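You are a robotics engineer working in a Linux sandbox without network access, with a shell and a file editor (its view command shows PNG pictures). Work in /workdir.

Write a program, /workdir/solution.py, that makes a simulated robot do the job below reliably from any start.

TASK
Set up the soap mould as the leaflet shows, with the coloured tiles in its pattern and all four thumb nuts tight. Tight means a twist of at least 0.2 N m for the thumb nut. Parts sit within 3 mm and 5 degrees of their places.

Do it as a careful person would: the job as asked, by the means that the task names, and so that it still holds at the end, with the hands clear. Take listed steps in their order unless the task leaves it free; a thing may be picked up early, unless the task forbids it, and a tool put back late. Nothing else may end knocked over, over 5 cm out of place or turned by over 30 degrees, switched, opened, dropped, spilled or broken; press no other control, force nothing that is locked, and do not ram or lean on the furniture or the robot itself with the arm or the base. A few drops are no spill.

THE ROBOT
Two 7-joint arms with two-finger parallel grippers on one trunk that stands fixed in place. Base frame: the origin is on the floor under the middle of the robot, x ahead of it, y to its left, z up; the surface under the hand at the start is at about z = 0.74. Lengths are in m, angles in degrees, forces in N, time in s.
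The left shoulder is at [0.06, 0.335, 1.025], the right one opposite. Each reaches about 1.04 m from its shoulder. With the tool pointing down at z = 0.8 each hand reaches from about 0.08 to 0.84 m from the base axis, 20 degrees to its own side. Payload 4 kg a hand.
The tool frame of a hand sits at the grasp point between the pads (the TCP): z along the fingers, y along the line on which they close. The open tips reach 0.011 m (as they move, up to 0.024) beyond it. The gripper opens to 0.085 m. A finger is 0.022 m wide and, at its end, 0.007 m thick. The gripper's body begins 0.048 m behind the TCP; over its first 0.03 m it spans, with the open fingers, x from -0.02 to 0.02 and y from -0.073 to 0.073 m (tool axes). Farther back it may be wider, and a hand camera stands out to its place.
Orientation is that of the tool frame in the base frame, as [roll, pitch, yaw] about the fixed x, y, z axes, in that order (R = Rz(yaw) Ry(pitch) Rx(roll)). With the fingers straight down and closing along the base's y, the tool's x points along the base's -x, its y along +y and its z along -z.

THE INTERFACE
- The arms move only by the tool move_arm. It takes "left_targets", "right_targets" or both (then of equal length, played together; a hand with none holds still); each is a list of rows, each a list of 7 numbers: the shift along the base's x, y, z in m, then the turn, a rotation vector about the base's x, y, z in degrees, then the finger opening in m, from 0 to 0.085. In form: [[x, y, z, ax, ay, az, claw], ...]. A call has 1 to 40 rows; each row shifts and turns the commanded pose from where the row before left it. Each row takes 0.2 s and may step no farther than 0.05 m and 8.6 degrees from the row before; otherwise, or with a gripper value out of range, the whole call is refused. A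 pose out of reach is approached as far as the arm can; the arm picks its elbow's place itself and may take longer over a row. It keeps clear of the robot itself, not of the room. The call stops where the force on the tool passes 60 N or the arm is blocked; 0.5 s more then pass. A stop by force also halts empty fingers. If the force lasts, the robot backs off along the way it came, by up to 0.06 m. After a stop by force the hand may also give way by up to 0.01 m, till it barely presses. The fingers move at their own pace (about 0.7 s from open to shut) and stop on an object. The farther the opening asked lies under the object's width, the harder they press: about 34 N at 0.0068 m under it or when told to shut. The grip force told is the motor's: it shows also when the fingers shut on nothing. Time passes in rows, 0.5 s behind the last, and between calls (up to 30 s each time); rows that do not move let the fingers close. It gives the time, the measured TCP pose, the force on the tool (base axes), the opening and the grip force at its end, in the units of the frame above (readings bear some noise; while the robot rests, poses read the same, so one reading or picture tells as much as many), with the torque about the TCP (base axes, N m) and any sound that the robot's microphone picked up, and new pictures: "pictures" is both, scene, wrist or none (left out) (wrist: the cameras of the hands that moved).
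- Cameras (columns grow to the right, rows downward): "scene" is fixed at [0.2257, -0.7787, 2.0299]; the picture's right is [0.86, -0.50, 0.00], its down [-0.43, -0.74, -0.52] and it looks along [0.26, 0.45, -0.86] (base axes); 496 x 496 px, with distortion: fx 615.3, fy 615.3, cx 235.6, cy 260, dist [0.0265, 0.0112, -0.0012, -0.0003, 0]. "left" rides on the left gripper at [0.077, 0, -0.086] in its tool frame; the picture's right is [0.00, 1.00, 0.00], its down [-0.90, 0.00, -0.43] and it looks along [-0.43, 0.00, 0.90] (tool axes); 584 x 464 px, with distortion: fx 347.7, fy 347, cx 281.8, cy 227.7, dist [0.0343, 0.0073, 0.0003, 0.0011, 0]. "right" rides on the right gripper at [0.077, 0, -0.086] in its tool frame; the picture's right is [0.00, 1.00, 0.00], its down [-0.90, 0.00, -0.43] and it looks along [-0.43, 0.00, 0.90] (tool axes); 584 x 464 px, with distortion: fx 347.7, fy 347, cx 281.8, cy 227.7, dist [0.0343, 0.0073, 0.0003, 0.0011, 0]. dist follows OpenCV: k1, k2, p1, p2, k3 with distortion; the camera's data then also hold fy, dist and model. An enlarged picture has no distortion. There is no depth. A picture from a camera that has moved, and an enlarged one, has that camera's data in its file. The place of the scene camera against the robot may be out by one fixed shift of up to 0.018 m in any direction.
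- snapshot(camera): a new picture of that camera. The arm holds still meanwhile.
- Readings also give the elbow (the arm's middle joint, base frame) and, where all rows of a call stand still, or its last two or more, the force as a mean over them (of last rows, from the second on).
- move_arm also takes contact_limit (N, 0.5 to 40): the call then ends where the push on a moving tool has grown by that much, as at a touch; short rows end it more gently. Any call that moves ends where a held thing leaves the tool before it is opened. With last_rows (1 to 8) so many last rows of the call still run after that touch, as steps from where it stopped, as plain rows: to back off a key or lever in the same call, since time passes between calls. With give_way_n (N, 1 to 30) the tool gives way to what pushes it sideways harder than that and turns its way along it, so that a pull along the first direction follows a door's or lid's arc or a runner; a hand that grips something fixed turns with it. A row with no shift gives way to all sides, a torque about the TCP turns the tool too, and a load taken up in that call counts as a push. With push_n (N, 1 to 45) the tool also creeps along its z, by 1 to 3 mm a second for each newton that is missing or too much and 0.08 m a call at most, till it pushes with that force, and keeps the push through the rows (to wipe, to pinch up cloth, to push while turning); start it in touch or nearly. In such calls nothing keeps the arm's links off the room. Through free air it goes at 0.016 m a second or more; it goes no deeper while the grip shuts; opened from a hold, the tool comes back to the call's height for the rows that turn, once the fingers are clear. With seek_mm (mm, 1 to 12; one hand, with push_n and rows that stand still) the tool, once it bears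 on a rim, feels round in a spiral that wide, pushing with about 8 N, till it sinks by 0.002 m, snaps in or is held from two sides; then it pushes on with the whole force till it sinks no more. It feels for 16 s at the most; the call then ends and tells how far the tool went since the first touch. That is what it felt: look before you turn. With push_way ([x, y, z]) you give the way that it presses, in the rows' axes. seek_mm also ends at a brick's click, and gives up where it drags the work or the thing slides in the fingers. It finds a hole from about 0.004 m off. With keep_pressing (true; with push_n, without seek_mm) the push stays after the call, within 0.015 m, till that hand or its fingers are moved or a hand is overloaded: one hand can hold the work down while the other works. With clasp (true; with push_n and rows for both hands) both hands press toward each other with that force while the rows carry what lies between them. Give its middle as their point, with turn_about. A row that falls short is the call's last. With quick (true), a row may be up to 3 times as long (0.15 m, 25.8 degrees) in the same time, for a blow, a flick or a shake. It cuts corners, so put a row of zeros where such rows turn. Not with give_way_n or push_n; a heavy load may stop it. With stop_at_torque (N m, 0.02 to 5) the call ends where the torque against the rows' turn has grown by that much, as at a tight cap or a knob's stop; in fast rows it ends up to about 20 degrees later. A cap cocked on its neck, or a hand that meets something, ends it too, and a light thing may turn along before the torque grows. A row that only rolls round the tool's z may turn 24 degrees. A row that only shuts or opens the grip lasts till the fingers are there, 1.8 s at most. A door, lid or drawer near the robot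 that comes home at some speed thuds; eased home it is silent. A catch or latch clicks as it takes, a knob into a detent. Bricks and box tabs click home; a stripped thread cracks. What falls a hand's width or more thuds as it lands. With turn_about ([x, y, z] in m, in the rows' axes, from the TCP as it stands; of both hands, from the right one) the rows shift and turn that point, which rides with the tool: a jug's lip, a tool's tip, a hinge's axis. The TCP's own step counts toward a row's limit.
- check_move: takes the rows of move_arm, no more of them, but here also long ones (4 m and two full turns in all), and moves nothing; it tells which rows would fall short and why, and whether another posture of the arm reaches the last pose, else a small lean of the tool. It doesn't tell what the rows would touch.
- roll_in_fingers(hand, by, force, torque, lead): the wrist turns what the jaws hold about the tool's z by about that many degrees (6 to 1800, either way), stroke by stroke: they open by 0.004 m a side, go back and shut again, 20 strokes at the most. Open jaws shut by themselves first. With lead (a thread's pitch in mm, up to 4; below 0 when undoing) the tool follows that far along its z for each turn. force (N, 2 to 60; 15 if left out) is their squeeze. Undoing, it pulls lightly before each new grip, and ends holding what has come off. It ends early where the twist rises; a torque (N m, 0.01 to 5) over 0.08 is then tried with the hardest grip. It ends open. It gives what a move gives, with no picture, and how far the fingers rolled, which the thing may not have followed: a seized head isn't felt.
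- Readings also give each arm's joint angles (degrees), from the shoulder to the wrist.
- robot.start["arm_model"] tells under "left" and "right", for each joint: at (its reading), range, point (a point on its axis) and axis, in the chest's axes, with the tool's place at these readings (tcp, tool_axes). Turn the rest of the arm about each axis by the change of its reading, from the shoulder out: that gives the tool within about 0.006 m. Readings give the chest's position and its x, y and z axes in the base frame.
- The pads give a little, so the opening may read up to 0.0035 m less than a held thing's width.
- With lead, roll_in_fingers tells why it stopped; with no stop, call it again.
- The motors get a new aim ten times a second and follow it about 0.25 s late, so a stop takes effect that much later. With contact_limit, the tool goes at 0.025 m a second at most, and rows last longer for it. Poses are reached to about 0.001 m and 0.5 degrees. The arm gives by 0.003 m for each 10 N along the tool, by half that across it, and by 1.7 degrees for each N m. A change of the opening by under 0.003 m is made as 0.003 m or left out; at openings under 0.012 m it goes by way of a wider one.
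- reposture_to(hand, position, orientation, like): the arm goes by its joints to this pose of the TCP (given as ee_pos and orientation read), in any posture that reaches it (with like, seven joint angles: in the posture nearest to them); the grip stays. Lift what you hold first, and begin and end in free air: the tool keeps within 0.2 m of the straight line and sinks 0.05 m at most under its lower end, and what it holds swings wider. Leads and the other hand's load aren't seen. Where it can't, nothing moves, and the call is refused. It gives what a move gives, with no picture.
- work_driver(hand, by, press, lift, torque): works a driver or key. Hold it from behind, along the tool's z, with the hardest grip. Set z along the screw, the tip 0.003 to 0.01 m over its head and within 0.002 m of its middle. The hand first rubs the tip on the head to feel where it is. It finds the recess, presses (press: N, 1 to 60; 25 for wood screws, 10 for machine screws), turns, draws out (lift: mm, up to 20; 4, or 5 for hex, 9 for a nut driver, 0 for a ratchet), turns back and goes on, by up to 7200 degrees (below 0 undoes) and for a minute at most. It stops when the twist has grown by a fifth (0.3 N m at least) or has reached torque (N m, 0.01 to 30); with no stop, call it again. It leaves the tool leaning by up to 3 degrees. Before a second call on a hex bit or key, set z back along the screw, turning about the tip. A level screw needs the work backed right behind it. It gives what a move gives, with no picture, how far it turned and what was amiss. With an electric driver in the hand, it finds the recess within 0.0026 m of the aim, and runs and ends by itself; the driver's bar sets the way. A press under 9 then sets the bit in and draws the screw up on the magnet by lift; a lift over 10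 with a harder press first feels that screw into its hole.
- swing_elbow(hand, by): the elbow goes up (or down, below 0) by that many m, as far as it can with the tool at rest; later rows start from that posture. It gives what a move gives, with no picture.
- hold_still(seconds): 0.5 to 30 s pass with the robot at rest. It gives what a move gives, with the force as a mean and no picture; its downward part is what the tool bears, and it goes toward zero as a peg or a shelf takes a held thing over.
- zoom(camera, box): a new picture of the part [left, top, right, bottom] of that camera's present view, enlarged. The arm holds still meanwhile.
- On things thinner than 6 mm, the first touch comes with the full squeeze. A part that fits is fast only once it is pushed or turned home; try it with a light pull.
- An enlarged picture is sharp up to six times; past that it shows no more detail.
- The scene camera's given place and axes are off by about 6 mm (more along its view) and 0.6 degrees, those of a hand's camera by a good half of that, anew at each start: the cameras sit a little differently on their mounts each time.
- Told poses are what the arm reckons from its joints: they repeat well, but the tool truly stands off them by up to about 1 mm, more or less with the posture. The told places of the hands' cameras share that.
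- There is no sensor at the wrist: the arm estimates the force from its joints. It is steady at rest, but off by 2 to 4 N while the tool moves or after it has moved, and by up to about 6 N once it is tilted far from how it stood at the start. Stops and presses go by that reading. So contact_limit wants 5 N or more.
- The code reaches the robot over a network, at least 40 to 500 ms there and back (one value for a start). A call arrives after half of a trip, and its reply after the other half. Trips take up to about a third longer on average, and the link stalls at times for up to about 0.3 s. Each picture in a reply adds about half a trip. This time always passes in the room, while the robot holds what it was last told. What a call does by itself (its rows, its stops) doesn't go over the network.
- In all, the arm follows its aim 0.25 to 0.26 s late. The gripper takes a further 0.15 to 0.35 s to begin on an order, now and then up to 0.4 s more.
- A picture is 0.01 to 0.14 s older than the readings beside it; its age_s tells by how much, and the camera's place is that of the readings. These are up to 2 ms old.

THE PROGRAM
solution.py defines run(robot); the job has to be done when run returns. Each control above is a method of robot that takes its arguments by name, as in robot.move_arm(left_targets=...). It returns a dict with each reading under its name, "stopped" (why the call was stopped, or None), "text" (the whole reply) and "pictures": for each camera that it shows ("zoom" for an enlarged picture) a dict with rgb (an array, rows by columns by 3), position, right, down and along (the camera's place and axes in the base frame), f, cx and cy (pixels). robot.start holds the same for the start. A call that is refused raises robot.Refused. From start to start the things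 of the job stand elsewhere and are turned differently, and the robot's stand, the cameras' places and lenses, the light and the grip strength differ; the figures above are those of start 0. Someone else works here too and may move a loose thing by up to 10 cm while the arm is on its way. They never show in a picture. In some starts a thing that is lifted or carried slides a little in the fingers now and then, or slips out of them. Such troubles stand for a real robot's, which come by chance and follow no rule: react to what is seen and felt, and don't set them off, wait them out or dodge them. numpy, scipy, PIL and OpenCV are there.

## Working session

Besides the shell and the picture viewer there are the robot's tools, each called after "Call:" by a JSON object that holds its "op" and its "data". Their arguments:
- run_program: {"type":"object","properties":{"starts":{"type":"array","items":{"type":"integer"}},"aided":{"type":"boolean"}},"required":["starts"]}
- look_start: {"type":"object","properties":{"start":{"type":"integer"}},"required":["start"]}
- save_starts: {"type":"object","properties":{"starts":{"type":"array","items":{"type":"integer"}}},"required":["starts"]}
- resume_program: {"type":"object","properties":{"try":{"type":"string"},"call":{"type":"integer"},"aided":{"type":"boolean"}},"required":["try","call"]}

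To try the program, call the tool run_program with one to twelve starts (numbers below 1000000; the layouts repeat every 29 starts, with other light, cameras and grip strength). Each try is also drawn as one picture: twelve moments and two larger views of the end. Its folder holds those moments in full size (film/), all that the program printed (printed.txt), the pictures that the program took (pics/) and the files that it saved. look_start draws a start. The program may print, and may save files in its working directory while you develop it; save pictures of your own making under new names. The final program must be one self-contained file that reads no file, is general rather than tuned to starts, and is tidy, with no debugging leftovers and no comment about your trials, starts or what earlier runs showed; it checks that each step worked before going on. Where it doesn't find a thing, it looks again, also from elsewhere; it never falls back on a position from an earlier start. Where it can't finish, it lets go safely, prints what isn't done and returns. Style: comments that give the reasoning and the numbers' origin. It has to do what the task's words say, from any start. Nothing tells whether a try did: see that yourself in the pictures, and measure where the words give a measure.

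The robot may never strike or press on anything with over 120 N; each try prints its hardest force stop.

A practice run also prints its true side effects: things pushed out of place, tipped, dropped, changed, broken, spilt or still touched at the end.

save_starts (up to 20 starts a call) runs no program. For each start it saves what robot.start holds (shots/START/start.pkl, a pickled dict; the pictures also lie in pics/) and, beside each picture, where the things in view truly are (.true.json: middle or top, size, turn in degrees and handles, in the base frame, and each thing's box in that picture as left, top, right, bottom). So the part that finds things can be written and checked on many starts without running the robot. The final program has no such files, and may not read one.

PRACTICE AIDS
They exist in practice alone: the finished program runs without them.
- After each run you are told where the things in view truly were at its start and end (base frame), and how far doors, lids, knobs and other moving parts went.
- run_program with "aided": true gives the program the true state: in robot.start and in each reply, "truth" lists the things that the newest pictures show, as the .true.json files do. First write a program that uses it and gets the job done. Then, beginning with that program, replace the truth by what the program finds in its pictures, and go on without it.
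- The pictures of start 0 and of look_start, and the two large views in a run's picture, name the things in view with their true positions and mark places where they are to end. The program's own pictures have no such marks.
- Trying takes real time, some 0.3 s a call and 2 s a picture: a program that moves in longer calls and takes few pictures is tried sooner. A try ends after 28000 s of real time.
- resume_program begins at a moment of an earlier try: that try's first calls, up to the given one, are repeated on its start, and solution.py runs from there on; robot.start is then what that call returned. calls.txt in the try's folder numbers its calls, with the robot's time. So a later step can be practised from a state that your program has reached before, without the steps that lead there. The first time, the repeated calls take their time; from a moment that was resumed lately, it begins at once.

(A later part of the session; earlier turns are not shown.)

```bash
cd /workdir; cat src/00_head.py src/10_view.py
```

```text
import contextlib
import copy
import itertools

import cv2
import numpy as np
from scipy import ndimage
from scipy.optimize import least_squares
from scipy.spatial.transform import Rotation

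MM = 0.001
UP = np.array([0.0, 0.0, 1.0])
HANDS = ("left", "right")
CORNERS = np.array(list(itertools.product((-1, 1), repeat=3)))


# ------------------------------------------------------------------ frames

def frame(pos=(0, 0, 0), rot=None):
    """A rigid pose as a 4 x 4 matrix."""
    T = np.eye(4)
    T[:3, 3] = pos
    if rot is not None:
        T[:3, :3] = rot
    return T


def turn(axis, degrees):
    """Rotation matrix about a named axis or a unit vector."""
    if isinstance(axis, str):
        axis = np.eye(3)["xyz".index(axis)]
    return cv2.Rodrigues(np.asarray(axis, float) * np.radians(degrees))[0]


def flat(x, y, z, yaw):
    """Pose of a thing that stands upright."""
    return frame((x, y, z), turn("z", yaw))


def nudge(d):
    """Pose from a shift (m) and a rotation vector (rad)."""
    return frame(d[:3], Rotation.from_rotvec(d[3:]).as_matrix())


def gap(A, B):
    """The nudge that leads from A to B, in the axes of A."""
    D = inv(A) @ B
    return np.r_[D[:3, 3], Rotation.from_matrix(D[:3, :3]).as_rotvec()]


def inv(T):
    return frame(-T[:3, :3].T @ T[:3, 3], T[:3, :3].T)


def put(T, points):
    return np.asarray(points, float) @ T[:3, :3].T + T[:3, 3]


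def shifted(T, d):
    return frame(T[:3, 3] + d, T[:3, :3])


def heading(T):
    return np.degrees(np.arctan2(T[1, 0], T[0, 0]))


def wrap(degrees, period=360.0):
    return (degrees + period / 2) % period - period / 2


def unit(v):
    return v / np.maximum(np.linalg.norm(v, axis=-1, keepdims=True), 1e-12)


def norm(v):
    return float(np.linalg.norm(v))


def spread(mm, degrees):
    """Six tolerances of a pose, in m and rad, from mm and degrees."""
    return np.r_[np.broadcast_to(mm, 3) * MM, np.radians(np.broadcast_to(degrees, 3))]


# ---------------------------------------------------------------- pictures

class View:
    """One picture with the pose (x right, y down, z along) and lens of its camera."""

    def __init__(self, picture, pose, fingers=(), table=np.zeros(3)):
        self.pose = pose
        self.fingers = fingers     # boxes of the hand that hide a part of the picture
        self.table = table         # the tone that the table top has in this camera
        self.rgb = np.asarray(picture["rgb"], np.float32)
        self.size = np.array(self.rgb.shape[1::-1])
        self.f = np.array([picture["f"], picture.get("fy", picture["f"])])
        self.c = np.array([picture["cx"], picture["cy"]])
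        self.dist = np.asarray(picture.get("dist", np.zeros(5)), float)
        # Edges are found in log colour, so that shade and sunlight count alike.
        self.log = cv2.GaussianBlur(np.log(self.rgb + 25.0), (0, 0), 0.7)
        red, green, blue = np.moveaxis(np.log(cv2.GaussianBlur(self.rgb, (0, 0), 0.8) + 4), -1, 0)
        self.own_tone = np.dstack([red - green, blue - green, green])

    @property
    def eye(self):
        return self.pose[:3, 3]

    @property
    def tone(self):
        """Log of red to green, of blue to green and of green, counted from the table's."""
        return self.own_tone - np.float32(self.table)

    def covered(self, boxes):
        """The pixels that some boxes, or the fingers, cover."""
        mask = np.zeros(self.rgb.shape[:2], np.uint8)
        for T, half in [*boxes, *self.fingers]:
            corners = put(T, CORNERS * half)
            if put(inv(self.pose), corners)[:, 2].max() > 0:
                at = np.clip(self.pixels(corners), -5000, 5000)
                cv2.fillConvexPoly(mask, cv2.convexHull(np.rint(at).astype(np.int32)), 1)
        return mask > 0

    def bend(self, xy):
        k1, k2, p1, p2, k3 = self.dist
        x, y = xy[..., 0], xy[..., 1]
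        r2 = np.minimum(x * x + y * y, 4.0)
        k = 1 + r2 * (k1 + r2 * (k2 + r2 * k3))
        return np.stack([x * k + 2 * p1 * x * y + p2 * (r2 + 2 * x * x),
                         y * k + p1 * (r2 + 2 * y * y) + 2 * p2 * x * y], -1)

    def pixels(self, points, pose=None):
        q = put(inv(self.pose if pose is None else pose), points)
        return self.bend(q[..., :2] / np.maximum(q[..., 2:], 1e-3)) * self.f + self.c

    def rays(self, pixels):
        want = (np.asarray(pixels, float) - self.c) / self.f
        xy = want.copy()
        for _ in range(5):
            xy += want - self.bend(xy)
        return unit(np.concatenate([xy, np.ones_like(xy[..., :1])], -1)) @ self.pose[:3, :3].T

    def on_level(self, pixels, z):
        d = self.rays(pixels)
        return self.eye + d * ((z - self.eye[2]) / np.minimum(d[..., 2:], -1e-3))

    def inside(self, pixels, margin=0):
        return ((pixels >= margin) & (pixels <= self.size - 1 - margin)).all(-1)

    def sees(self, points, boxes=(), margin=0):
        """Which points lie in the picture with no box (pose, half size) in front."""
        points = np.asarray(points, float)
        ok = self.inside(self.pixels(points), margin)
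        for T, half in [*boxes, *self.fingers]:
            back = inv(T)
            o = put(back, self.eye)
            d = put(back, points) - o
            d = np.where(np.abs(d) < 1e-9, 1e-9, d)
            a, b = (-half - o) / d, (half - o) / d
            enter, leave = np.minimum(a, b).max(-1), np.maximum(a, b).min(-1)
            ok &= ~((enter < leave) & (enter < 1) & (leave > 0))
        return ok


def sample(image, pixels):
    """Bilinear lookup of an image at an array (..., 2) of pixels; a mask is 0 beyond its rim."""
    flat_ = np.asarray(pixels, np.float32).reshape(-1, 2)
    n, width = len(flat_), 1024
    grid = np.zeros((-(-max(n, 1) // width) * width, 2), np.float32)
    grid[:n] = flat_
    out = cv2.remap(image, grid.reshape(-1, width, 2), None, cv2.INTER_LINEAR,
                    borderMode=cv2.BORDER_REPLICATE if image.ndim == 3 else cv2.BORDER_CONSTANT)
    return out.reshape(-1, *image.shape[2:])[:n].reshape(*np.shape(pixels)[:-1], *image.shape[2:])


# ------------------------------------------------------- edge models and fit

def box(low, high):
    """A box as its pose and half size, from two opposite corners in mm."""
    low, high = np.array(low) * MM, np.array(high) * MM
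    return frame((low + high) / 2), np.abs(high - low) / 2


def moved(T, boxes, grow=0.0):
    return [(T @ B, half + grow) for B, half in boxes]


def lowest(boxes):
    return min(T[2, 3] - np.abs(T[2, :3]) @ half for T, half in boxes)


def clearance(these, those):
    """Least distance between two sets of boxes along their separating axes; below 0 they cut."""
    if not len(these) or not len(those):
        return np.inf
    pairs = np.array(list(itertools.product(range(len(these)), range(len(those))))).T
    (A, a), (B, b) = [[np.array(column)[k] for column in zip(*boxes)]
                      for boxes, k in zip((these, those), pairs)]
    u, v = A[:, :3, :3].transpose(0, 2, 1), B[:, :3, :3].transpose(0, 2, 1)
    axes = np.concatenate([u, v, unit(np.cross(u[:, :, None], v[:, None]).reshape(-1, 9, 3))], 1)
    apart = (np.abs(axes @ (A - B)[:, :3, 3:]) - np.abs(axes @ A[:, :3, :3]) @ a[..., None]
             - np.abs(axes @ B[:, :3, :3]) @ b[..., None])[..., 0]
    return float(np.where(np.abs(axes).sum(2) > 0.5, apart, -np.inf).max(1).min())


class Shape:
    """A thing as points on its edges and as solid boxes. It is drawn in mm and kept in m."""

    def __init__(self, step, slack=1.5):
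        self.step = step            # between the points
        self.slack = slack          # how far (px) an edge may show from its true place
        self.points, self.tangents, self.faces = np.zeros((3, 0, 3))
        self.boxes, self.posts = [], []

    def add(self, points, tangents, faces=(0, 0, 0)):
        """faces: the normal of a wall that has to face the camera for the point to show."""
        self.points = np.r_[self.points, points * MM]
        self.tangents = np.r_[self.tangents, np.broadcast_to(tangents, points.shape)]
        self.faces = np.r_[self.faces, np.broadcast_to(faces, points.shape)]

    def line(self, a, b, face=(0, 0, 0), step=None):
        a, b = np.array(a, float), np.array(b, float)
        n = max(2, round(norm(b - a) / (step or self.step)))
        self.add(a + (b - a) * ((np.arange(n) + 0.5) / n)[:, None], unit(b - a), face)

    def loop(self, corners, z, wall=0):
        """A level outline, anticlockwise; wall=1 for the foot of a wall, -1 for that of a pit."""
        for a, b in zip(corners, np.roll(corners, -1, 0)):
            self.line((*a, z), (*b, z), wall * np.array([b[1] - a[1], a[0] - b[0], 0]))

    def ring(self, x, y, z, rx, ry=None, n=24, wall=0):
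        a = (np.arange(n) + 0.5) * 2 * np.pi / n
        c, s, ry = np.cos(a), np.sin(a), ry or rx
        self.add(np.c_[x + rx * c, y + ry * s, z + 0 * a], unit(np.c_[-rx * s, ry * c, 0 * a]),
                 unit(np.c_[ry * c, rx * s, 0 * a]) * wall)

    def prism(self, corners, low, high, axis=2):
        """All edges of an outline that is drawn out along an axis."""
        for a, b in zip(np.array(corners, float), np.roll(np.array(corners, float), -1, 0)):
            for level in (low, high):
                self.line(np.insert(a, axis, level), np.insert(b, axis, level))
            self.line(np.insert(a, axis, low), np.insert(a, axis, high))

    def solid(self, low, high):
        self.boxes.append(box(low, high))

    def post(self, x, y, z0, z1, radius):
        """An upright cylinder: its outline depends on where it is seen from."""
        self.posts.append(np.array([x, y, z0, z1, radius]) * MM)

    def joined(self, members):
        """This shape together with others, given as (shape, pose in this one's frame)."""
        whole = Shape(self.step)
        whole.posts = self.posts
        for shape, T in [(self, np.eye(4)), *members]:
            whole.add(put(T, shape.points) / MM, shape.tangents @ T[:3, :3].T, shape.faces @ T[:3, :3].T)
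            whole.boxes += moved(T, shape.boxes)
        return whole

    def shown(self, view, T, others=(), margin=3):
        """The edge points (own frame) and their tangents that a view shows."""
        eye = put(inv(T), view.eye)
        keep = ((eye - self.points) * self.faces).sum(1) >= 0
        P, D = [self.points[keep]], [self.tangents[keep]]
        for x, y, z0, z1, radius in self.posts:
            side = unit(np.array([eye[1] - y, x - eye[0], 0.0])) * radius
            z = np.arange(z0 + MM, z1, 2 * MM)
            for s in (side, -side):
                P.append(np.c_[x + s[0] + 0 * z, y + s[1] + 0 * z, z])
                D.append(np.tile(UP, (len(z), 1)))
        P, D = np.concatenate(P), np.concatenate(D)
        # An edge that points at the camera has no direction in the picture.
        ok = np.abs((unit(P - eye) * D).sum(1)) < 0.97
        # The boxes are taken a little small, or they would hide their own edges.
        ok &= view.sees(put(T, P), [*moved(T, self.boxes, -0.15 * MM), *others], margin)
        return P[ok], D[ok]


def rectangle(hx, hy, x=0.0, y=0.0):
    return np.array([(x - hx, y - hy), (x + hx, y - hy), (x + hx, y + hy), (x - hx, y + hy)])


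class Probe:
    """Edge strength across the expected edges of a shape in one view.

    strength[i, k] belongs to point i, (k - half) half-pixels along its normal."""

    def __init__(self, view, shape, T, others, reach):
        self.view, self.half = view, int(2 * reach)
        self.P, D = shape.shown(view, T, others)
        self.at = view.pixels(put(T, self.P))
        along = unit(view.pixels(put(T, self.P + 1e-4 * D)) - self.at)
        self.normal = np.c_[-along[:, 1], along[:, 0]]
        t = np.arange(-self.half - 1, self.half + 2) / 2
        grid = (self.at[:, None, None] + self.normal[:, None, None] * t[:, None, None]
                + along[:, None, None] * np.array([-2.0, -1, 0, 1, 2])[:, None])
        profile = sample(view.log, grid).mean(2)
        self.strength = np.linalg.norm(profile[:, 2:] - profile[:, :-2], axis=-1)
        self.strength *= view.inside(grid[:, 1:-1, 2], 1)

    def offsets(self, T, camera=None):
        """How far (px) the points move across their edges when the part stands at T."""
        return ((self.view.pixels(put(T, self.P), camera) - self.at) * self.normal).sum(1)

    def slopes(self, T):
        here = self.offsets(T)
        return np.stack([self.offsets(T @ nudge(d)) - here for d in np.eye(6) * 1e-5], 1) / 1e-5

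    def peaks(self, expected, window):
        """Place (px) and weight of the best edge within a window of the expected places."""
        s = self.strength
        t = (np.arange(1, s.shape[1] - 1) - self.half) / 2
        low, mid, high = s[:, :-2], s[:, 1:-1], s[:, 2:]
        worth = (np.sqrt(mid) * ((mid >= low) & (mid > high))
                 * np.exp(-0.5 * ((t - expected[:, None]) / window) ** 2))
        i, k = np.arange(len(s)), worth.argmax(1)
        a, b, c = low[i, k], mid[i, k], high[i, k]
        place = t[k] + 0.25 * (a - c) / np.minimum(a - 2 * b + c, -1e-9)
        # Grain gives slopes up to about 0.012 per pixel; clear edges give 0.06 and more.
        return place, np.clip((b - 0.012) / 0.05, 0, 1) * (worth[i, k] > 0)


def fit(views, shape, T, doubt, others=(), search=True):
    """Pose of a shape near T whose edges match the views best.

    doubt: how far each of the six pose values (own axes) may be off; 0 holds it fixed.
    Returns the pose, the share of its shown edge points that lie on an edge of the
    picture, and the count of those points."""
    start, free = T, np.flatnonzero(doubt > 0)
    size = np.abs(shape.points).max()
    per_metre = [v.f[0] / max(norm(T[:3, 3] - v.eye), 0.08) for v in views]
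    if search:
        # Neighbouring edges look alike, so all are matched at once: random poses within
        # the doubt, drawn ever closer round the best ones, on ever less blurred profiles.
        slack = norm(doubt[:3]) + doubt[3:].max() * size
        probes = [Probe(v, shape, T, others, min(1.3 * slack * k + 3, 70))
                  for v, k in zip(views, per_metre)]
        probes = [p for p in probes if len(p.P)]
        if not probes:
            return T, 0.0, 0
        slopes = [p.slopes(T)[:, free] * doubt[free] for p in probes]
        rng = np.random.default_rng(0)
        tries = rng.uniform(-1, 1, (1500, len(free)))
        for width in (0.16, 0.08, 0.04, 0.02):
            score = np.zeros(len(tries))
            for p, J in zip(probes, slopes):
                blur = max(1.0, 0.8 * width * np.sqrt((J ** 2).sum(1).mean()))
                s = ndimage.gaussian_filter1d(np.sqrt(np.minimum(p.strength, 0.15)), blur, axis=1)
                s -= np.median(s, 1, keepdims=True)
                s[:, [0, -1]] = 0
                k = np.clip(np.rint(2 * tries @ J.T).astype(int) + p.half, 0, 2 * p.half)
                score += s[np.arange(len(s)), k].sum(1)
            best = tries[np.argsort(-score)[:25]]
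            tries = np.r_[best, np.clip(np.repeat(best, 20, 0)
                                        + rng.normal(0, width * 0.7, (500, len(free))), -1.2, 1.2)]
        d = np.zeros(6)
        d[free] = best[0] * doubt[free]
        T = T @ nudge(d)
    for windows in ((3.0, 2.0, 1.5), (1.5, 1.0, 1.0)):
        probes = [p for p in (Probe(v, shape, T, others, 8) for v in views) if len(p.P)]
        if not probes:
            return T, 0.0, 0
        J = np.concatenate([p.slopes(T) for p in probes])[:, free] * doubt[free]
        for window in windows:
            now = [p.offsets(T) for p in probes]
            found = [p.peaks(e, window) for p, e in zip(probes, now)]
            miss = np.concatenate([f[0] - e for f, e in zip(found, now)])
            clear = np.concatenate([f[1] for f in found])
            # Errors of neighbouring points go together: they count as 2 px each.
            w = clear / (1 + (miss / window) ** 2) ** 2 / 2.0 ** 2
            off = gap(start, T)[free] / doubt[free]
            d = np.zeros(6)
            d[free] = doubt[free] * np.linalg.solve((J.T * w) @ J + np.eye(len(free)),
                                                    (J.T * w) @ miss - off)
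            T = T @ nudge(d)
    return T, float(np.mean((np.abs(miss) < shape.slack) & (clear > 0.15))), len(miss)
```

```bash
cd /workdir; cat src/20_parts.py src/30_arm.py
```

```text
# ------------------------------------------------------------------- parts
# Sizes in mm, measured on close pictures of the kit. Each part has its origin in the
# middle of its foot, x along its length and z up; the fingers close along its y.

TABLE = 0.74
DECK = 14.0                     # top of the base
RIM = DECK + 40.0               # top of the boards that stand on it
STUDS = [(x, y) for x in (-110.0, 110.0) for y in (-72.5, 72.5)]
STUD_TOP = 65.0
STUD = 6 * MM
POCKETS = [(x, y) for y in (31.0, -31.0) for x in (-69.0, -23.0, 23.0, 69.0)]
GROOVES = [(-95.4, 11.0), (-46.0, 5.0), (0.0, 5.0), (46.0, 5.0), (95.4, 11.0)]   # place, width
COLOURS = ("pink", "yellow", "green", "blue")


def base_shape():
    shape = Shape(6)
    shape.loop(rectangle(131.15, 91.1), DECK)
    shape.loop(rectangle(132, 92), 0, wall=1)
    shape.solid((-131.1, -91.1, 0), (131.1, 91.1, DECK - 3.5))
    for x, y in POCKETS:
        shape.loop(rectangle(21.5, 29.55, x, y), DECK)
        shape.loop(rectangle(21.5, 29.55, x, y), DECK - 3.4, wall=-1)
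    for x, y in STUDS:
        shape.ring(x, y, STUD_TOP, 2, n=12)
        shape.post(x, y, RIM + 1, STUD_TOP - 2, 2.9)
    return shape


def side_shape():
    shape = Shape(5)
    notches = [(x + k * width / 2, y) for x, width in GROOVES[::-1]
               for k, y in ((1, 10), (1, 5), (-1, 5), (-1, 10))]
    shape.prism([(-120, -10), (120, -10), (120, 10), *notches, (-120, 10)], 0, 40)
    shape.solid((-120, -10, 0), (120, 5, 40))
    ends = [120, *(x for x, y in notches if y == 10), -120]
    for a, b in zip(ends[::2], ends[1::2]):
        shape.solid((a, 4, 0), (b, 10, 40))
    for x in (-110, 110):
        shape.ring(x, -2.5, 40, 3.6, n=12)
    return shape


def board_shape(length, thickness, slots=(), upward=True):
    """A board 40 high; its slots are 5 wide and 20 deep, with a bevel of 2 at the mouth."""
    shape = Shape(4)
    level = (lambda z: z) if upward else (lambda z: 40 - z)
    cuts = [(x + dx, z) for x in slots[::-1]
            for dx, z in ((4.5, 40), (2.5, 38), (2.5, 20), (-2.5, 20), (-2.5, 38), (-4.5, 40))]
    a, t = length / 2, thickness / 2
    outline = [(-a, 0), (a, 0), (a, 40), *cuts, (-a, 40)]
    shape.prism([(x, level(z)) for x, z in outline], -t, t, axis=1)
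    shape.solid((-a, -t, level(0)), (a, t, level(20)))
    ends = [-a, *(x + dx for x in slots for dx in (-2.5, 2.5)), a]
    for x0, x1 in zip(ends[::2], ends[1::2]):
        shape.solid((x0, -t, level(0)), (x1, t, level(40)))
    return shape


def tile_shape(colour):
    """A plate with a boss on it; each colour has a boss of its own form."""
    shape = Shape(3)
    shape.prism(rectangle(28, 20), 0, 7.2)
    shape.solid((-28, -20, 0), (28, 20, 7.2))
    if colour in ("yellow", "green"):
        a, b = (11.8, 11.8) if colour == "yellow" else (19.7, 10.3)
        shape.ring(0, 0, 18.2, a, b)
        shape.ring(0, 0, 7.2, a, b, wall=1)
        core = 0.7 * a, 0.7 * b
    else:
        hexagon = [(-11.2, -9.6), (11.2, -9.6), (19.8, 0), (11.2, 9.6), (-11.2, 9.6), (-19.8, 0)]
        corners = np.array(hexagon) if colour == "pink" else rectangle(17.7, 10)
        shape.loop(corners, 18.2)
        shape.loop(corners, 7.2, wall=1)
        core = np.abs(corners[0])
    shape.solid((-core[0], -core[1], 7), (*core, 18.2))
    return shape


NUT_HEIGHT = 15.0


def nut_shape():
    """A knurled head, 26 across and 10 high, on a collar."""
    shape = Shape(3, slack=2.6)     # brass blooms where it glares
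    shape.ring(0, 0, NUT_HEIGHT, 12.55, n=32)
    for z, radius, n in ((5, 12.6, 32), (NUT_HEIGHT, 3.35, 24), (0, 3.35, 24), (0, 6.5, 24)):
        shape.ring(0, 0, z, radius, n=n)
    # Four crossed boxes stand for the round head.
    for angle in range(0, 180, 45):
        shape.boxes += moved(flat(0, 0, 0, angle), [box((-11.5, -4.8, 5), (11.5, 4.8, NUT_HEIGHT))])
    shape.solid((-4.5, -4.5, 0), (4.5, 4.5, 6))
    return shape


def rack_shape():
    shape = Shape(6)
    shape.prism(rectangle(82, 114.5), 0, 8)
    shape.solid((-82, -114.5, 0), (82, 114.5, 8))
    for x in (-13, 67):
        shape.solid((x - 6, -114.5, 8), (x + 6, 114.5, 18))
    for y in (-68, 68):
        shape.solid((-80, y - 11, 8), (-58, y + 11, 18))
    return shape


class Kind:
    """A sort of part: its size, edges and colour, and how it is gripped.

    flips: the axes about which a half turn gives the same outline but another pose;
    width: between the pads; depth: of the finger tips under its top;
    offsets: places along its length where it may be gripped."""

    def __init__(self, name, size, shape, tint, flips="", width=0, depth=0, offsets=(0, -23, 23)):
        self.name, self.shape, self.tint = name, shape, tint
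        self.size, self.offsets = np.array(size) * MM, np.array(offsets) * MM
        self.width, self.depth = width * MM, depth * MM
        self.hull = box((-size[0] / 2, -size[1] / 2, 0), (size[0] / 2, size[1] / 2, size[2]))
        self.flips = [np.eye(4), *(self.spun(axis, 180) for axis in flips)]
        self.tile = tint in COLOURS
        corners = rectangle(size[0] / 2, size[1] / 2)
        if tint == "brass":
            corners = [turn("z", a)[:2, 0] * size[0] / 2 for a in range(0, 360, 45)]
        self.outline = Outline(corners, 0, 7.2 if self.tile else size[2])

    def spun(self, axis, degrees):
        """A turn about the part's middle."""
        return self.hull[0] @ frame(rot=turn(axis, degrees)) @ inv(self.hull[0])


BASE = Kind("base", (264, 184, DECK), base_shape(), "white")
RACK = Kind("rack", (164, 229, 8), rack_shape(), "brown")
SIDE = Kind("grooved side", (240, 20, 40), side_shape(), "wood", "z", 20, 22)
END = Kind("end board", (129, 10, 40), board_shape(129, 10), "wood", "", 10, 22)
SHORT = Kind("short divider", (129, 4, 40), board_shape(129, 4, (0,)), "white", "x", 4, 22)
# The long divider is gripped between two slots, since the short ones pass through these.
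LONG = Kind("long divider", (179, 4, 40), board_shape(179, 4, (-46, 0, 46), False), "white", "x",
            4, 20, (-23, 23))
NUT = Kind("thumb nut", (26, 26, NUT_HEIGHT), nut_shape(), "brass", "x", 26, 12.5, (0,))
TILES = {colour: Kind(f"{colour} tile", (56, 40, 18.5), tile_shape(colour), colour, "x", width, 10, (0,))
         for colour, width in zip(COLOURS, (20, 24, 21, 20))}
KIT = [SIDE] * 2 + [END] * 2 + [SHORT] * 3 + [LONG] + [*TILES.values()] * 2 + [NUT] * 4
SLOTS = [(LONG, flat(-0.069, 0, 0.008, 90)), *((SHORT, flat(0.027, y, 0.008, 0)) for y in (-0.084, -0.042, 0))]


class Part:
    """A thing on the table. seat is its pose on the base once it is fitted.

    state: "seen" from afar, "known" from close by, "moved" or "fallen" if it has to be found again."""

    def __init__(self, kind, pose, state="seen"):
        self.kind, self.pose, self.seat, self.state = kind, pose, None, state

    def __str__(self):
        return self.kind.name

    @property
    def middle(self):
        return put(self.pose, self.kind.hull[0][:3, 3])

    @property
    def upright(self):
        return self.pose[2, 2] > 0.7

    @property
    def solids(self):
        return moved(self.pose, self.kind.shape.boxes)

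    @property
    def bulk(self):
        """The boxes that a hand has to keep clear of."""
        if self.kind is BASE:
            studs = [box((x - 3, y - 3, 0), (x + 3, y + 3, STUD_TOP)) for x, y in STUDS]
            return moved(self.pose, [self.kind.hull, *studs])
        if self.kind is RACK or self.kind.tile:
            return self.solids
        return moved(self.pose, [self.kind.hull])


# -------------------------------------------------------------------- arms

POINT_DOWN = np.diag([-1.0, 1.0, -1.0])   # fingers down, camera on the robot's side
WRIST = 0.3095      # TCP to the wrist joint (arm model)
UPPER_ARM, FOREARM = 0.4208, 0.3143
WIDE_OPEN = 0.085
REACH = 0.722       # shoulder to wrist: 0.735 fully stretched, less a margin for the elbow
LENS = frame((0.077, 0, -0.086), unit(np.array([[0, 1, 0], [-0.9025, 0, -0.4307],
                                                [-0.4307, 0, 0.9025]])).T)


class Trouble(Exception):
    """A step did not work out; the text says how."""


class Gone(Trouble):
    """A part has slipped out of the fingers."""


def leaning(twist, lean=(0.0, 0.0)):
    """Tool axes: turned about the vertical, then the tips swung along lean (x, y; degrees)."""
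    return turn(unit(np.array([lean[1], -lean[0], 0.0])), norm(lean)) @ turn("z", twist) @ POINT_DOWN


def twist_and_lean(T):
    z = T[:3, 2]
    lean = unit(z[:2]) * np.degrees(np.arccos(np.clip(-z[2], -1, 1)))
    return heading(POINT_DOWN @ leaning(0, lean).T @ T[:3, :3] @ POINT_DOWN), lean


def tip_depth(opening):
    """How far the finger tips reach past the TCP: they swing on links of 57 mm."""
    return float(np.sqrt(57.15 ** 2 - (opening / MM / 2 - 5.9) ** 2) - 32.8) * MM


def hand_boxes(opening):
    """The hand in the tool frame: pads, their brackets and links, then body and camera."""
    w, tip = opening / MM / 2, tip_depth(opening) / MM
    fingers = [((-11, w, tip - 37.5), (11, w + 7, tip)),
               ((-10, w + 7, tip - 40), (10, w + 14, tip - 8)),
               ((-20, w, tip - 70), (20, w + 22, tip - 39)),
               ((-14, w + 22, tip - 95), (14, min(w + 50, 73), tip - 48))]
    return [*(box(np.multiply(a, (1, k, 1)), np.multiply(b, (1, k, 1))) for a, b in fingers for k in (1, -1)),
            box((-20, -50, -78), (20, 50, -48)), box((-50, -50, -310), (50, 50, -78)),
            box((45, -25, -200), (110, 25, -72))]


def pad_shape(opening):
    """The edges of the two pads that the hand's own camera shows."""
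    shape = Shape(2)
    root = tip_depth(opening) / MM - 37.3
    for k in (-1, 1):
        inner, rubber, outer = k * (opening / MM / 2 + np.array([0, 1.55, 6.6]))
        for x, y in ((-11.1, inner), (10.8, rubber), (10.8, outer)):
            shape.line((x, y, root + 2), (x, y, root + 30))
        # The tip is rounded: its outline lies 34.45 from the root.
        for x, z in ((10.8, root), (10.5, root + 34.45)):
            shape.line((x, rubber, z), (x, outer - k, z), step=0.5)
        shape.line((-9, inner, root), (9, inner, root))
    return shape


class Arm:
    """One arm: keeps the commanded pose (aim) and turns poses into rows."""

    def __init__(self, link, hand):
        self.link, self.hand = link, hand
        self.side = 1 if hand == "left" else -1
        self.shoulder = np.array(link.last["chest position"]) + (0.06, 0.335 * self.side, 0)
        self.home = frame((0.45, 0.6 * self.side, 1.0), leaning(120 * self.side))    # out of the other's way
        self.aim = self.pose
        self.claw = min(self.opening, WIDE_OPEN)
        self.mount = LENS                   # the camera in the tool frame
        self.table = np.zeros(3)            # the table's tone in this camera
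        self.part = self.way = None         # what the hand holds, and with which grip
        self.held = None                    # the part's pose in the tool frame

    def reading(self, name):
        return np.array(self.link.last[f"{self.hand}_{name}"], float)

    @property
    def pose(self):
        rot = Rotation.from_euler("xyz", self.reading("orientation"), degrees=True)
        return frame(self.reading("ee_pos"), rot.as_matrix())

    @property
    def opening(self):
        return float(self.reading("grip_width"))

    @property
    def load(self):
        """The boxes of what the hand holds, in the tool frame."""
        return [] if self.part is None else moved(self.held, [self.part.kind.hull])

    @property
    def wound_now(self):
        return -self.side * self.reading("joint angles")[6]

    def wrist(self, T):
        """Where T puts the wrist, from the shoulder: distance over the floor, bearing (rad), height."""
        x, y, z = T[:3, 3] - WRIST * T[:3, 2] - self.shoulder
        return np.array([np.hypot(x, y), np.arctan2(y, x), z])

    def with_wrist(self, place, rot):
        """The tool pose with these axes that has its wrist at a place."""
        r, bearing, z = place
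        return frame(self.shoulder + (r * np.cos(bearing), r * np.sin(bearing), z) + WRIST * rot[:, 2], rot)

    def stretch(self, T):
        return norm(self.wrist(T)[::2])

    def posture(self, T):
        """The seven joint angles that give T with the elbow at its highest; the arms mirror each other."""
        r, bearing, z = self.wrist(T)
        d, u, f = np.hypot(r, z), UPPER_ARM, FOREARM
        rise, bend = np.arccos(np.clip([(d * d + u * u - f * f) / (2 * d * u), (d * d - u * u - f * f) / (2 * u * f)], -1, 1))
        bearing, lift, bend = np.degrees([bearing, np.arctan2(r, z) - rise, bend])
        R = (turn("z", bearing) @ turn("y", lift + bend)).T @ T[:3, :3]
        roll, pitch, spin = np.degrees(np.arctan2([R[1, 2], norm(R[:2, 2]), -R[2, 1]], [R[0, 2], R[2, 2], R[2, 0]]))
        return np.array([-self.side * bearing, lift, 0, bend, self.side * roll, pitch, self.side * spin])

    def wound(self, T):
        """How far T winds the last joint, anticlockwise from the middle of its range."""
        return -self.side * self.posture(T)[6]

    def reaches(self, T, margin=1.0):
        """Whether T keeps a margin from the ends of the joints (6th: 117, 7th: 175 degrees).

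        The upper arm must not stand upright, nor the hand in line with the forearm:
        through such poses the arm comes out in a posture that cannot be foreseen."""
        if self.stretch(T) > REACH + 0.008 * (1 - margin):
            return False
        _, lift, _, _, roll, pitch, spin = self.posture(T)
        return (lift > 16 * margin and pitch * np.cos(np.radians(roll)) > 8 * margin
                and pitch < 116 - 6 * margin and abs(spin) < 175 - 30 * margin)

    def path(self, goals, step=0.045):
        """Tool poses, one for each row, through some goals.

        The wrist swings round the shoulder, so that the way stays within reach if its ends are."""
        poses, start, wound = [], self.aim, self.wound_now
        for goal in goals:
            (t0, l0), (t1, l1) = twist_and_lean(start), twist_and_lean(goal)
            w0, w1, spin = self.wrist(start), self.wrist(goal), wrap(t1 - t0)
            if abs(spin) > 12 or norm((goal - start)[:2, 3]) > 0.05:
                # Turn the way round that the last joint allows.
                need = self.wound(goal) - wound
                spin, wound = need + wrap(spin - need), wound + need
            # A lean that is the same within the hand at both ends turns with it: the load stays level.
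            swept = spin * (norm(turn("z", spin)[:2, :2] @ l0 - l1) < 6)
            l1 = turn("z", -swept)[:2, :2] @ l1

            def at(k):
                lean = turn("z", k * swept)[:2, :2] @ (l0 + k * (l1 - l0))
                return self.with_wrist(w0 + k * (w1 - w0), leaning(t0 + k * spin, lean))

            length = 8 * max(map(norm, np.diff([at(k / 8)[:3, 3] for k in range(9)], axis=0)))
            n = int(max(1, np.ceil(length / step), np.ceil((abs(spin) + norm(l1 - l0)) / 8)))
            poses += [at(k / n) for k in range(1, n + 1)]
            start = goal
        return poses

    def swept(self, goals):
        """The boxes of hand and load all along the way through some goals."""
        return [b for T in self.path(goals) or [self.aim] for b in moved(T, [*hand_boxes(0.05), *self.load])]

    def play(self, rows, **options):
        """Run rows; returns why the arm was stopped, or None."""
        for i in range(0, len(rows), 40):
            some = [[float(x) for x in row] for row in rows[i:i + 40]]
            reply = self.link.call("move_arm", **{f"{self.hand}_targets": some}, **options)
            stopped = reply["stopped"] or ("it fell short" if "out of reach" in reply["text"] else None)
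            if stopped:
                self.aim = self.pose
                break
        # The thinnest part is 4 mm thick.
        if self.part is not None and self.claw == 0 and (self.opening < 2 * MM or "left the" in str(stopped)):
            part, self.part = self.part, None
            part.pose, part.state = self.pose @ self.held, "fallen"
            raise Gone(f"the {part} slipped out of the {self.hand} hand")
        return stopped

    def go(self, *goals, claw=None, step=0.045, rest=0, **options):
        """Move through poses; returns why the arm was stopped, or None."""
        self.claw = self.claw if claw is None else claw
        rows = []
        for to in self.path(goals, step):
            spin = Rotation.from_matrix(to[:3, :3] @ self.aim[:3, :3].T).as_rotvec(degrees=True)
            rows.append([*(to[:3, 3] - self.aim[:3, 3]), *spin, self.claw])
            self.aim = to
        return self.play(rows + [[0, 0, 0, 0, 0, 0, self.claw]] * rest, **options)

    def settle(self, T, within=0.4 * MM):
        """Go to T and take off what the measured pose misses.

        The joints stick and slip by about 0.3 mm and 0.2 degrees in every move, so
        each further miss is taken off by a smaller share."""
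        for gain in (1.0, 1.0, 0.6, 0.4):
            miss = T[:3, 3] - self.pose[:3, 3]
            spin = Rotation.from_matrix(T[:3, :3] @ self.pose[:3, :3].T).as_rotvec()
            note("settle", S(np.r_[miss, spin]))  #dev
            # A turn counts by what it does to the end of a board, 0.1 m away.
            if max(norm(miss * (1, 1, 0.3)), 0.1 * norm(spin * (0.4, 0.4, 1))) < within:
                break
            rot = Rotation.from_rotvec(gain * spin).as_matrix()
            self.move(frame(self.aim[:3, 3] + gain * miss, rot @ self.aim[:3, :3]), rest=1)

    def move(self, *poses, **options):
        """Like go, for a way that ought to be free."""
        stopped = self.go(*poses, **options)
        if stopped:
            raise Trouble(f"the {self.hand} arm was stopped: {stopped}")

    def grip(self, opening):
        self.go(claw=opening, rest=1)

    def lift_elbow(self):
        """Left to itself, the elbow wanders to the side with every turn of the hand."""
        if abs(self.reading("joint angles")[2]) > 25:
            self.link.call("swing_elbow", hand=self.hand, by=0.3)
            note("elbow", self.reading("joint angles"), self.posture(self.pose))  #dev

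    def untangle(self):
        """Go home by the joints if the arm is far from the posture that is planned with."""
        if np.abs(self.reading("joint angles") - self.posture(self.pose)).max() > 90:
            self.aim = self.pose
            self.go(self.with_wrist((0.45, self.wrist(self.pose)[1], 0.3), self.pose[:3, :3]))
            angles = Rotation.from_matrix(self.home[:3, :3]).as_euler("xyz", degrees=True)
            self.link.call("reposture_to", hand=self.hand, position=self.home[:3, 3].tolist(),
                           orientation=angles.tolist(), like=self.posture(self.home).tolist())
            self.aim = self.pose

    def view(self, picture):
        fingers = moved(self.pose, hand_boxes(self.opening)[:8], 0.5 * MM)
        return View(picture, self.pose @ self.mount, fingers, self.table)

    def calibrate(self, views):
        """Find how the camera truly sits, from the open fingers in its views, and its colour cast."""
        tools = [view.pose @ inv(self.mount) for view in views]
        own = [copy.copy(view) for view in views]
        for view in own:
            view.pose, view.fingers = self.mount, ()
        pads, T = pad_shape(self.opening), np.eye(4)
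        for doubt in (spread((9, 9, 14), 1.3), spread(2, 1)):
            T = fit(own, pads, T, doubt)[0]
        T, share, _ = fit(own, pads, T, spread(2, 1), search=False)
        self.mount = inv(T) @ self.mount
        for view, tool in zip(views, tools):
            view.pose = tool @ self.mount
        self.table = table_tone(views)
        for view in views:
            view.table = self.table
        note("calibrate", share, S(gap(LENS, self.mount)), self.table)  #dev

    def look(self):
        return self.view(self.link.call("snapshot", camera=self.hand)["pictures"][self.hand])

    def facing(self, point, rot, distance, row=0.0):
        """Tool pose whose camera sees a point from a distance, row degrees below the middle."""
        camera = rot @ LENS[:3, :3]
        ray = camera @ turn("x", -row) @ UP
        return frame(np.asarray(point) - distance * ray - rot @ LENS[:3, 3], rot)


class Link:
    """The robot's calls, with the newest readings kept."""

    def __init__(self, robot):
        self.robot, self.last = robot, dict(robot.start)

    def call(self, name, **arguments):
        try:
            reply = getattr(self.robot, name)(**arguments)
        except self.robot.Refused as refusal:
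            raise Trouble(f"{name} was refused: {refusal}") from None
        self.last.update(reply)
        return reply
```

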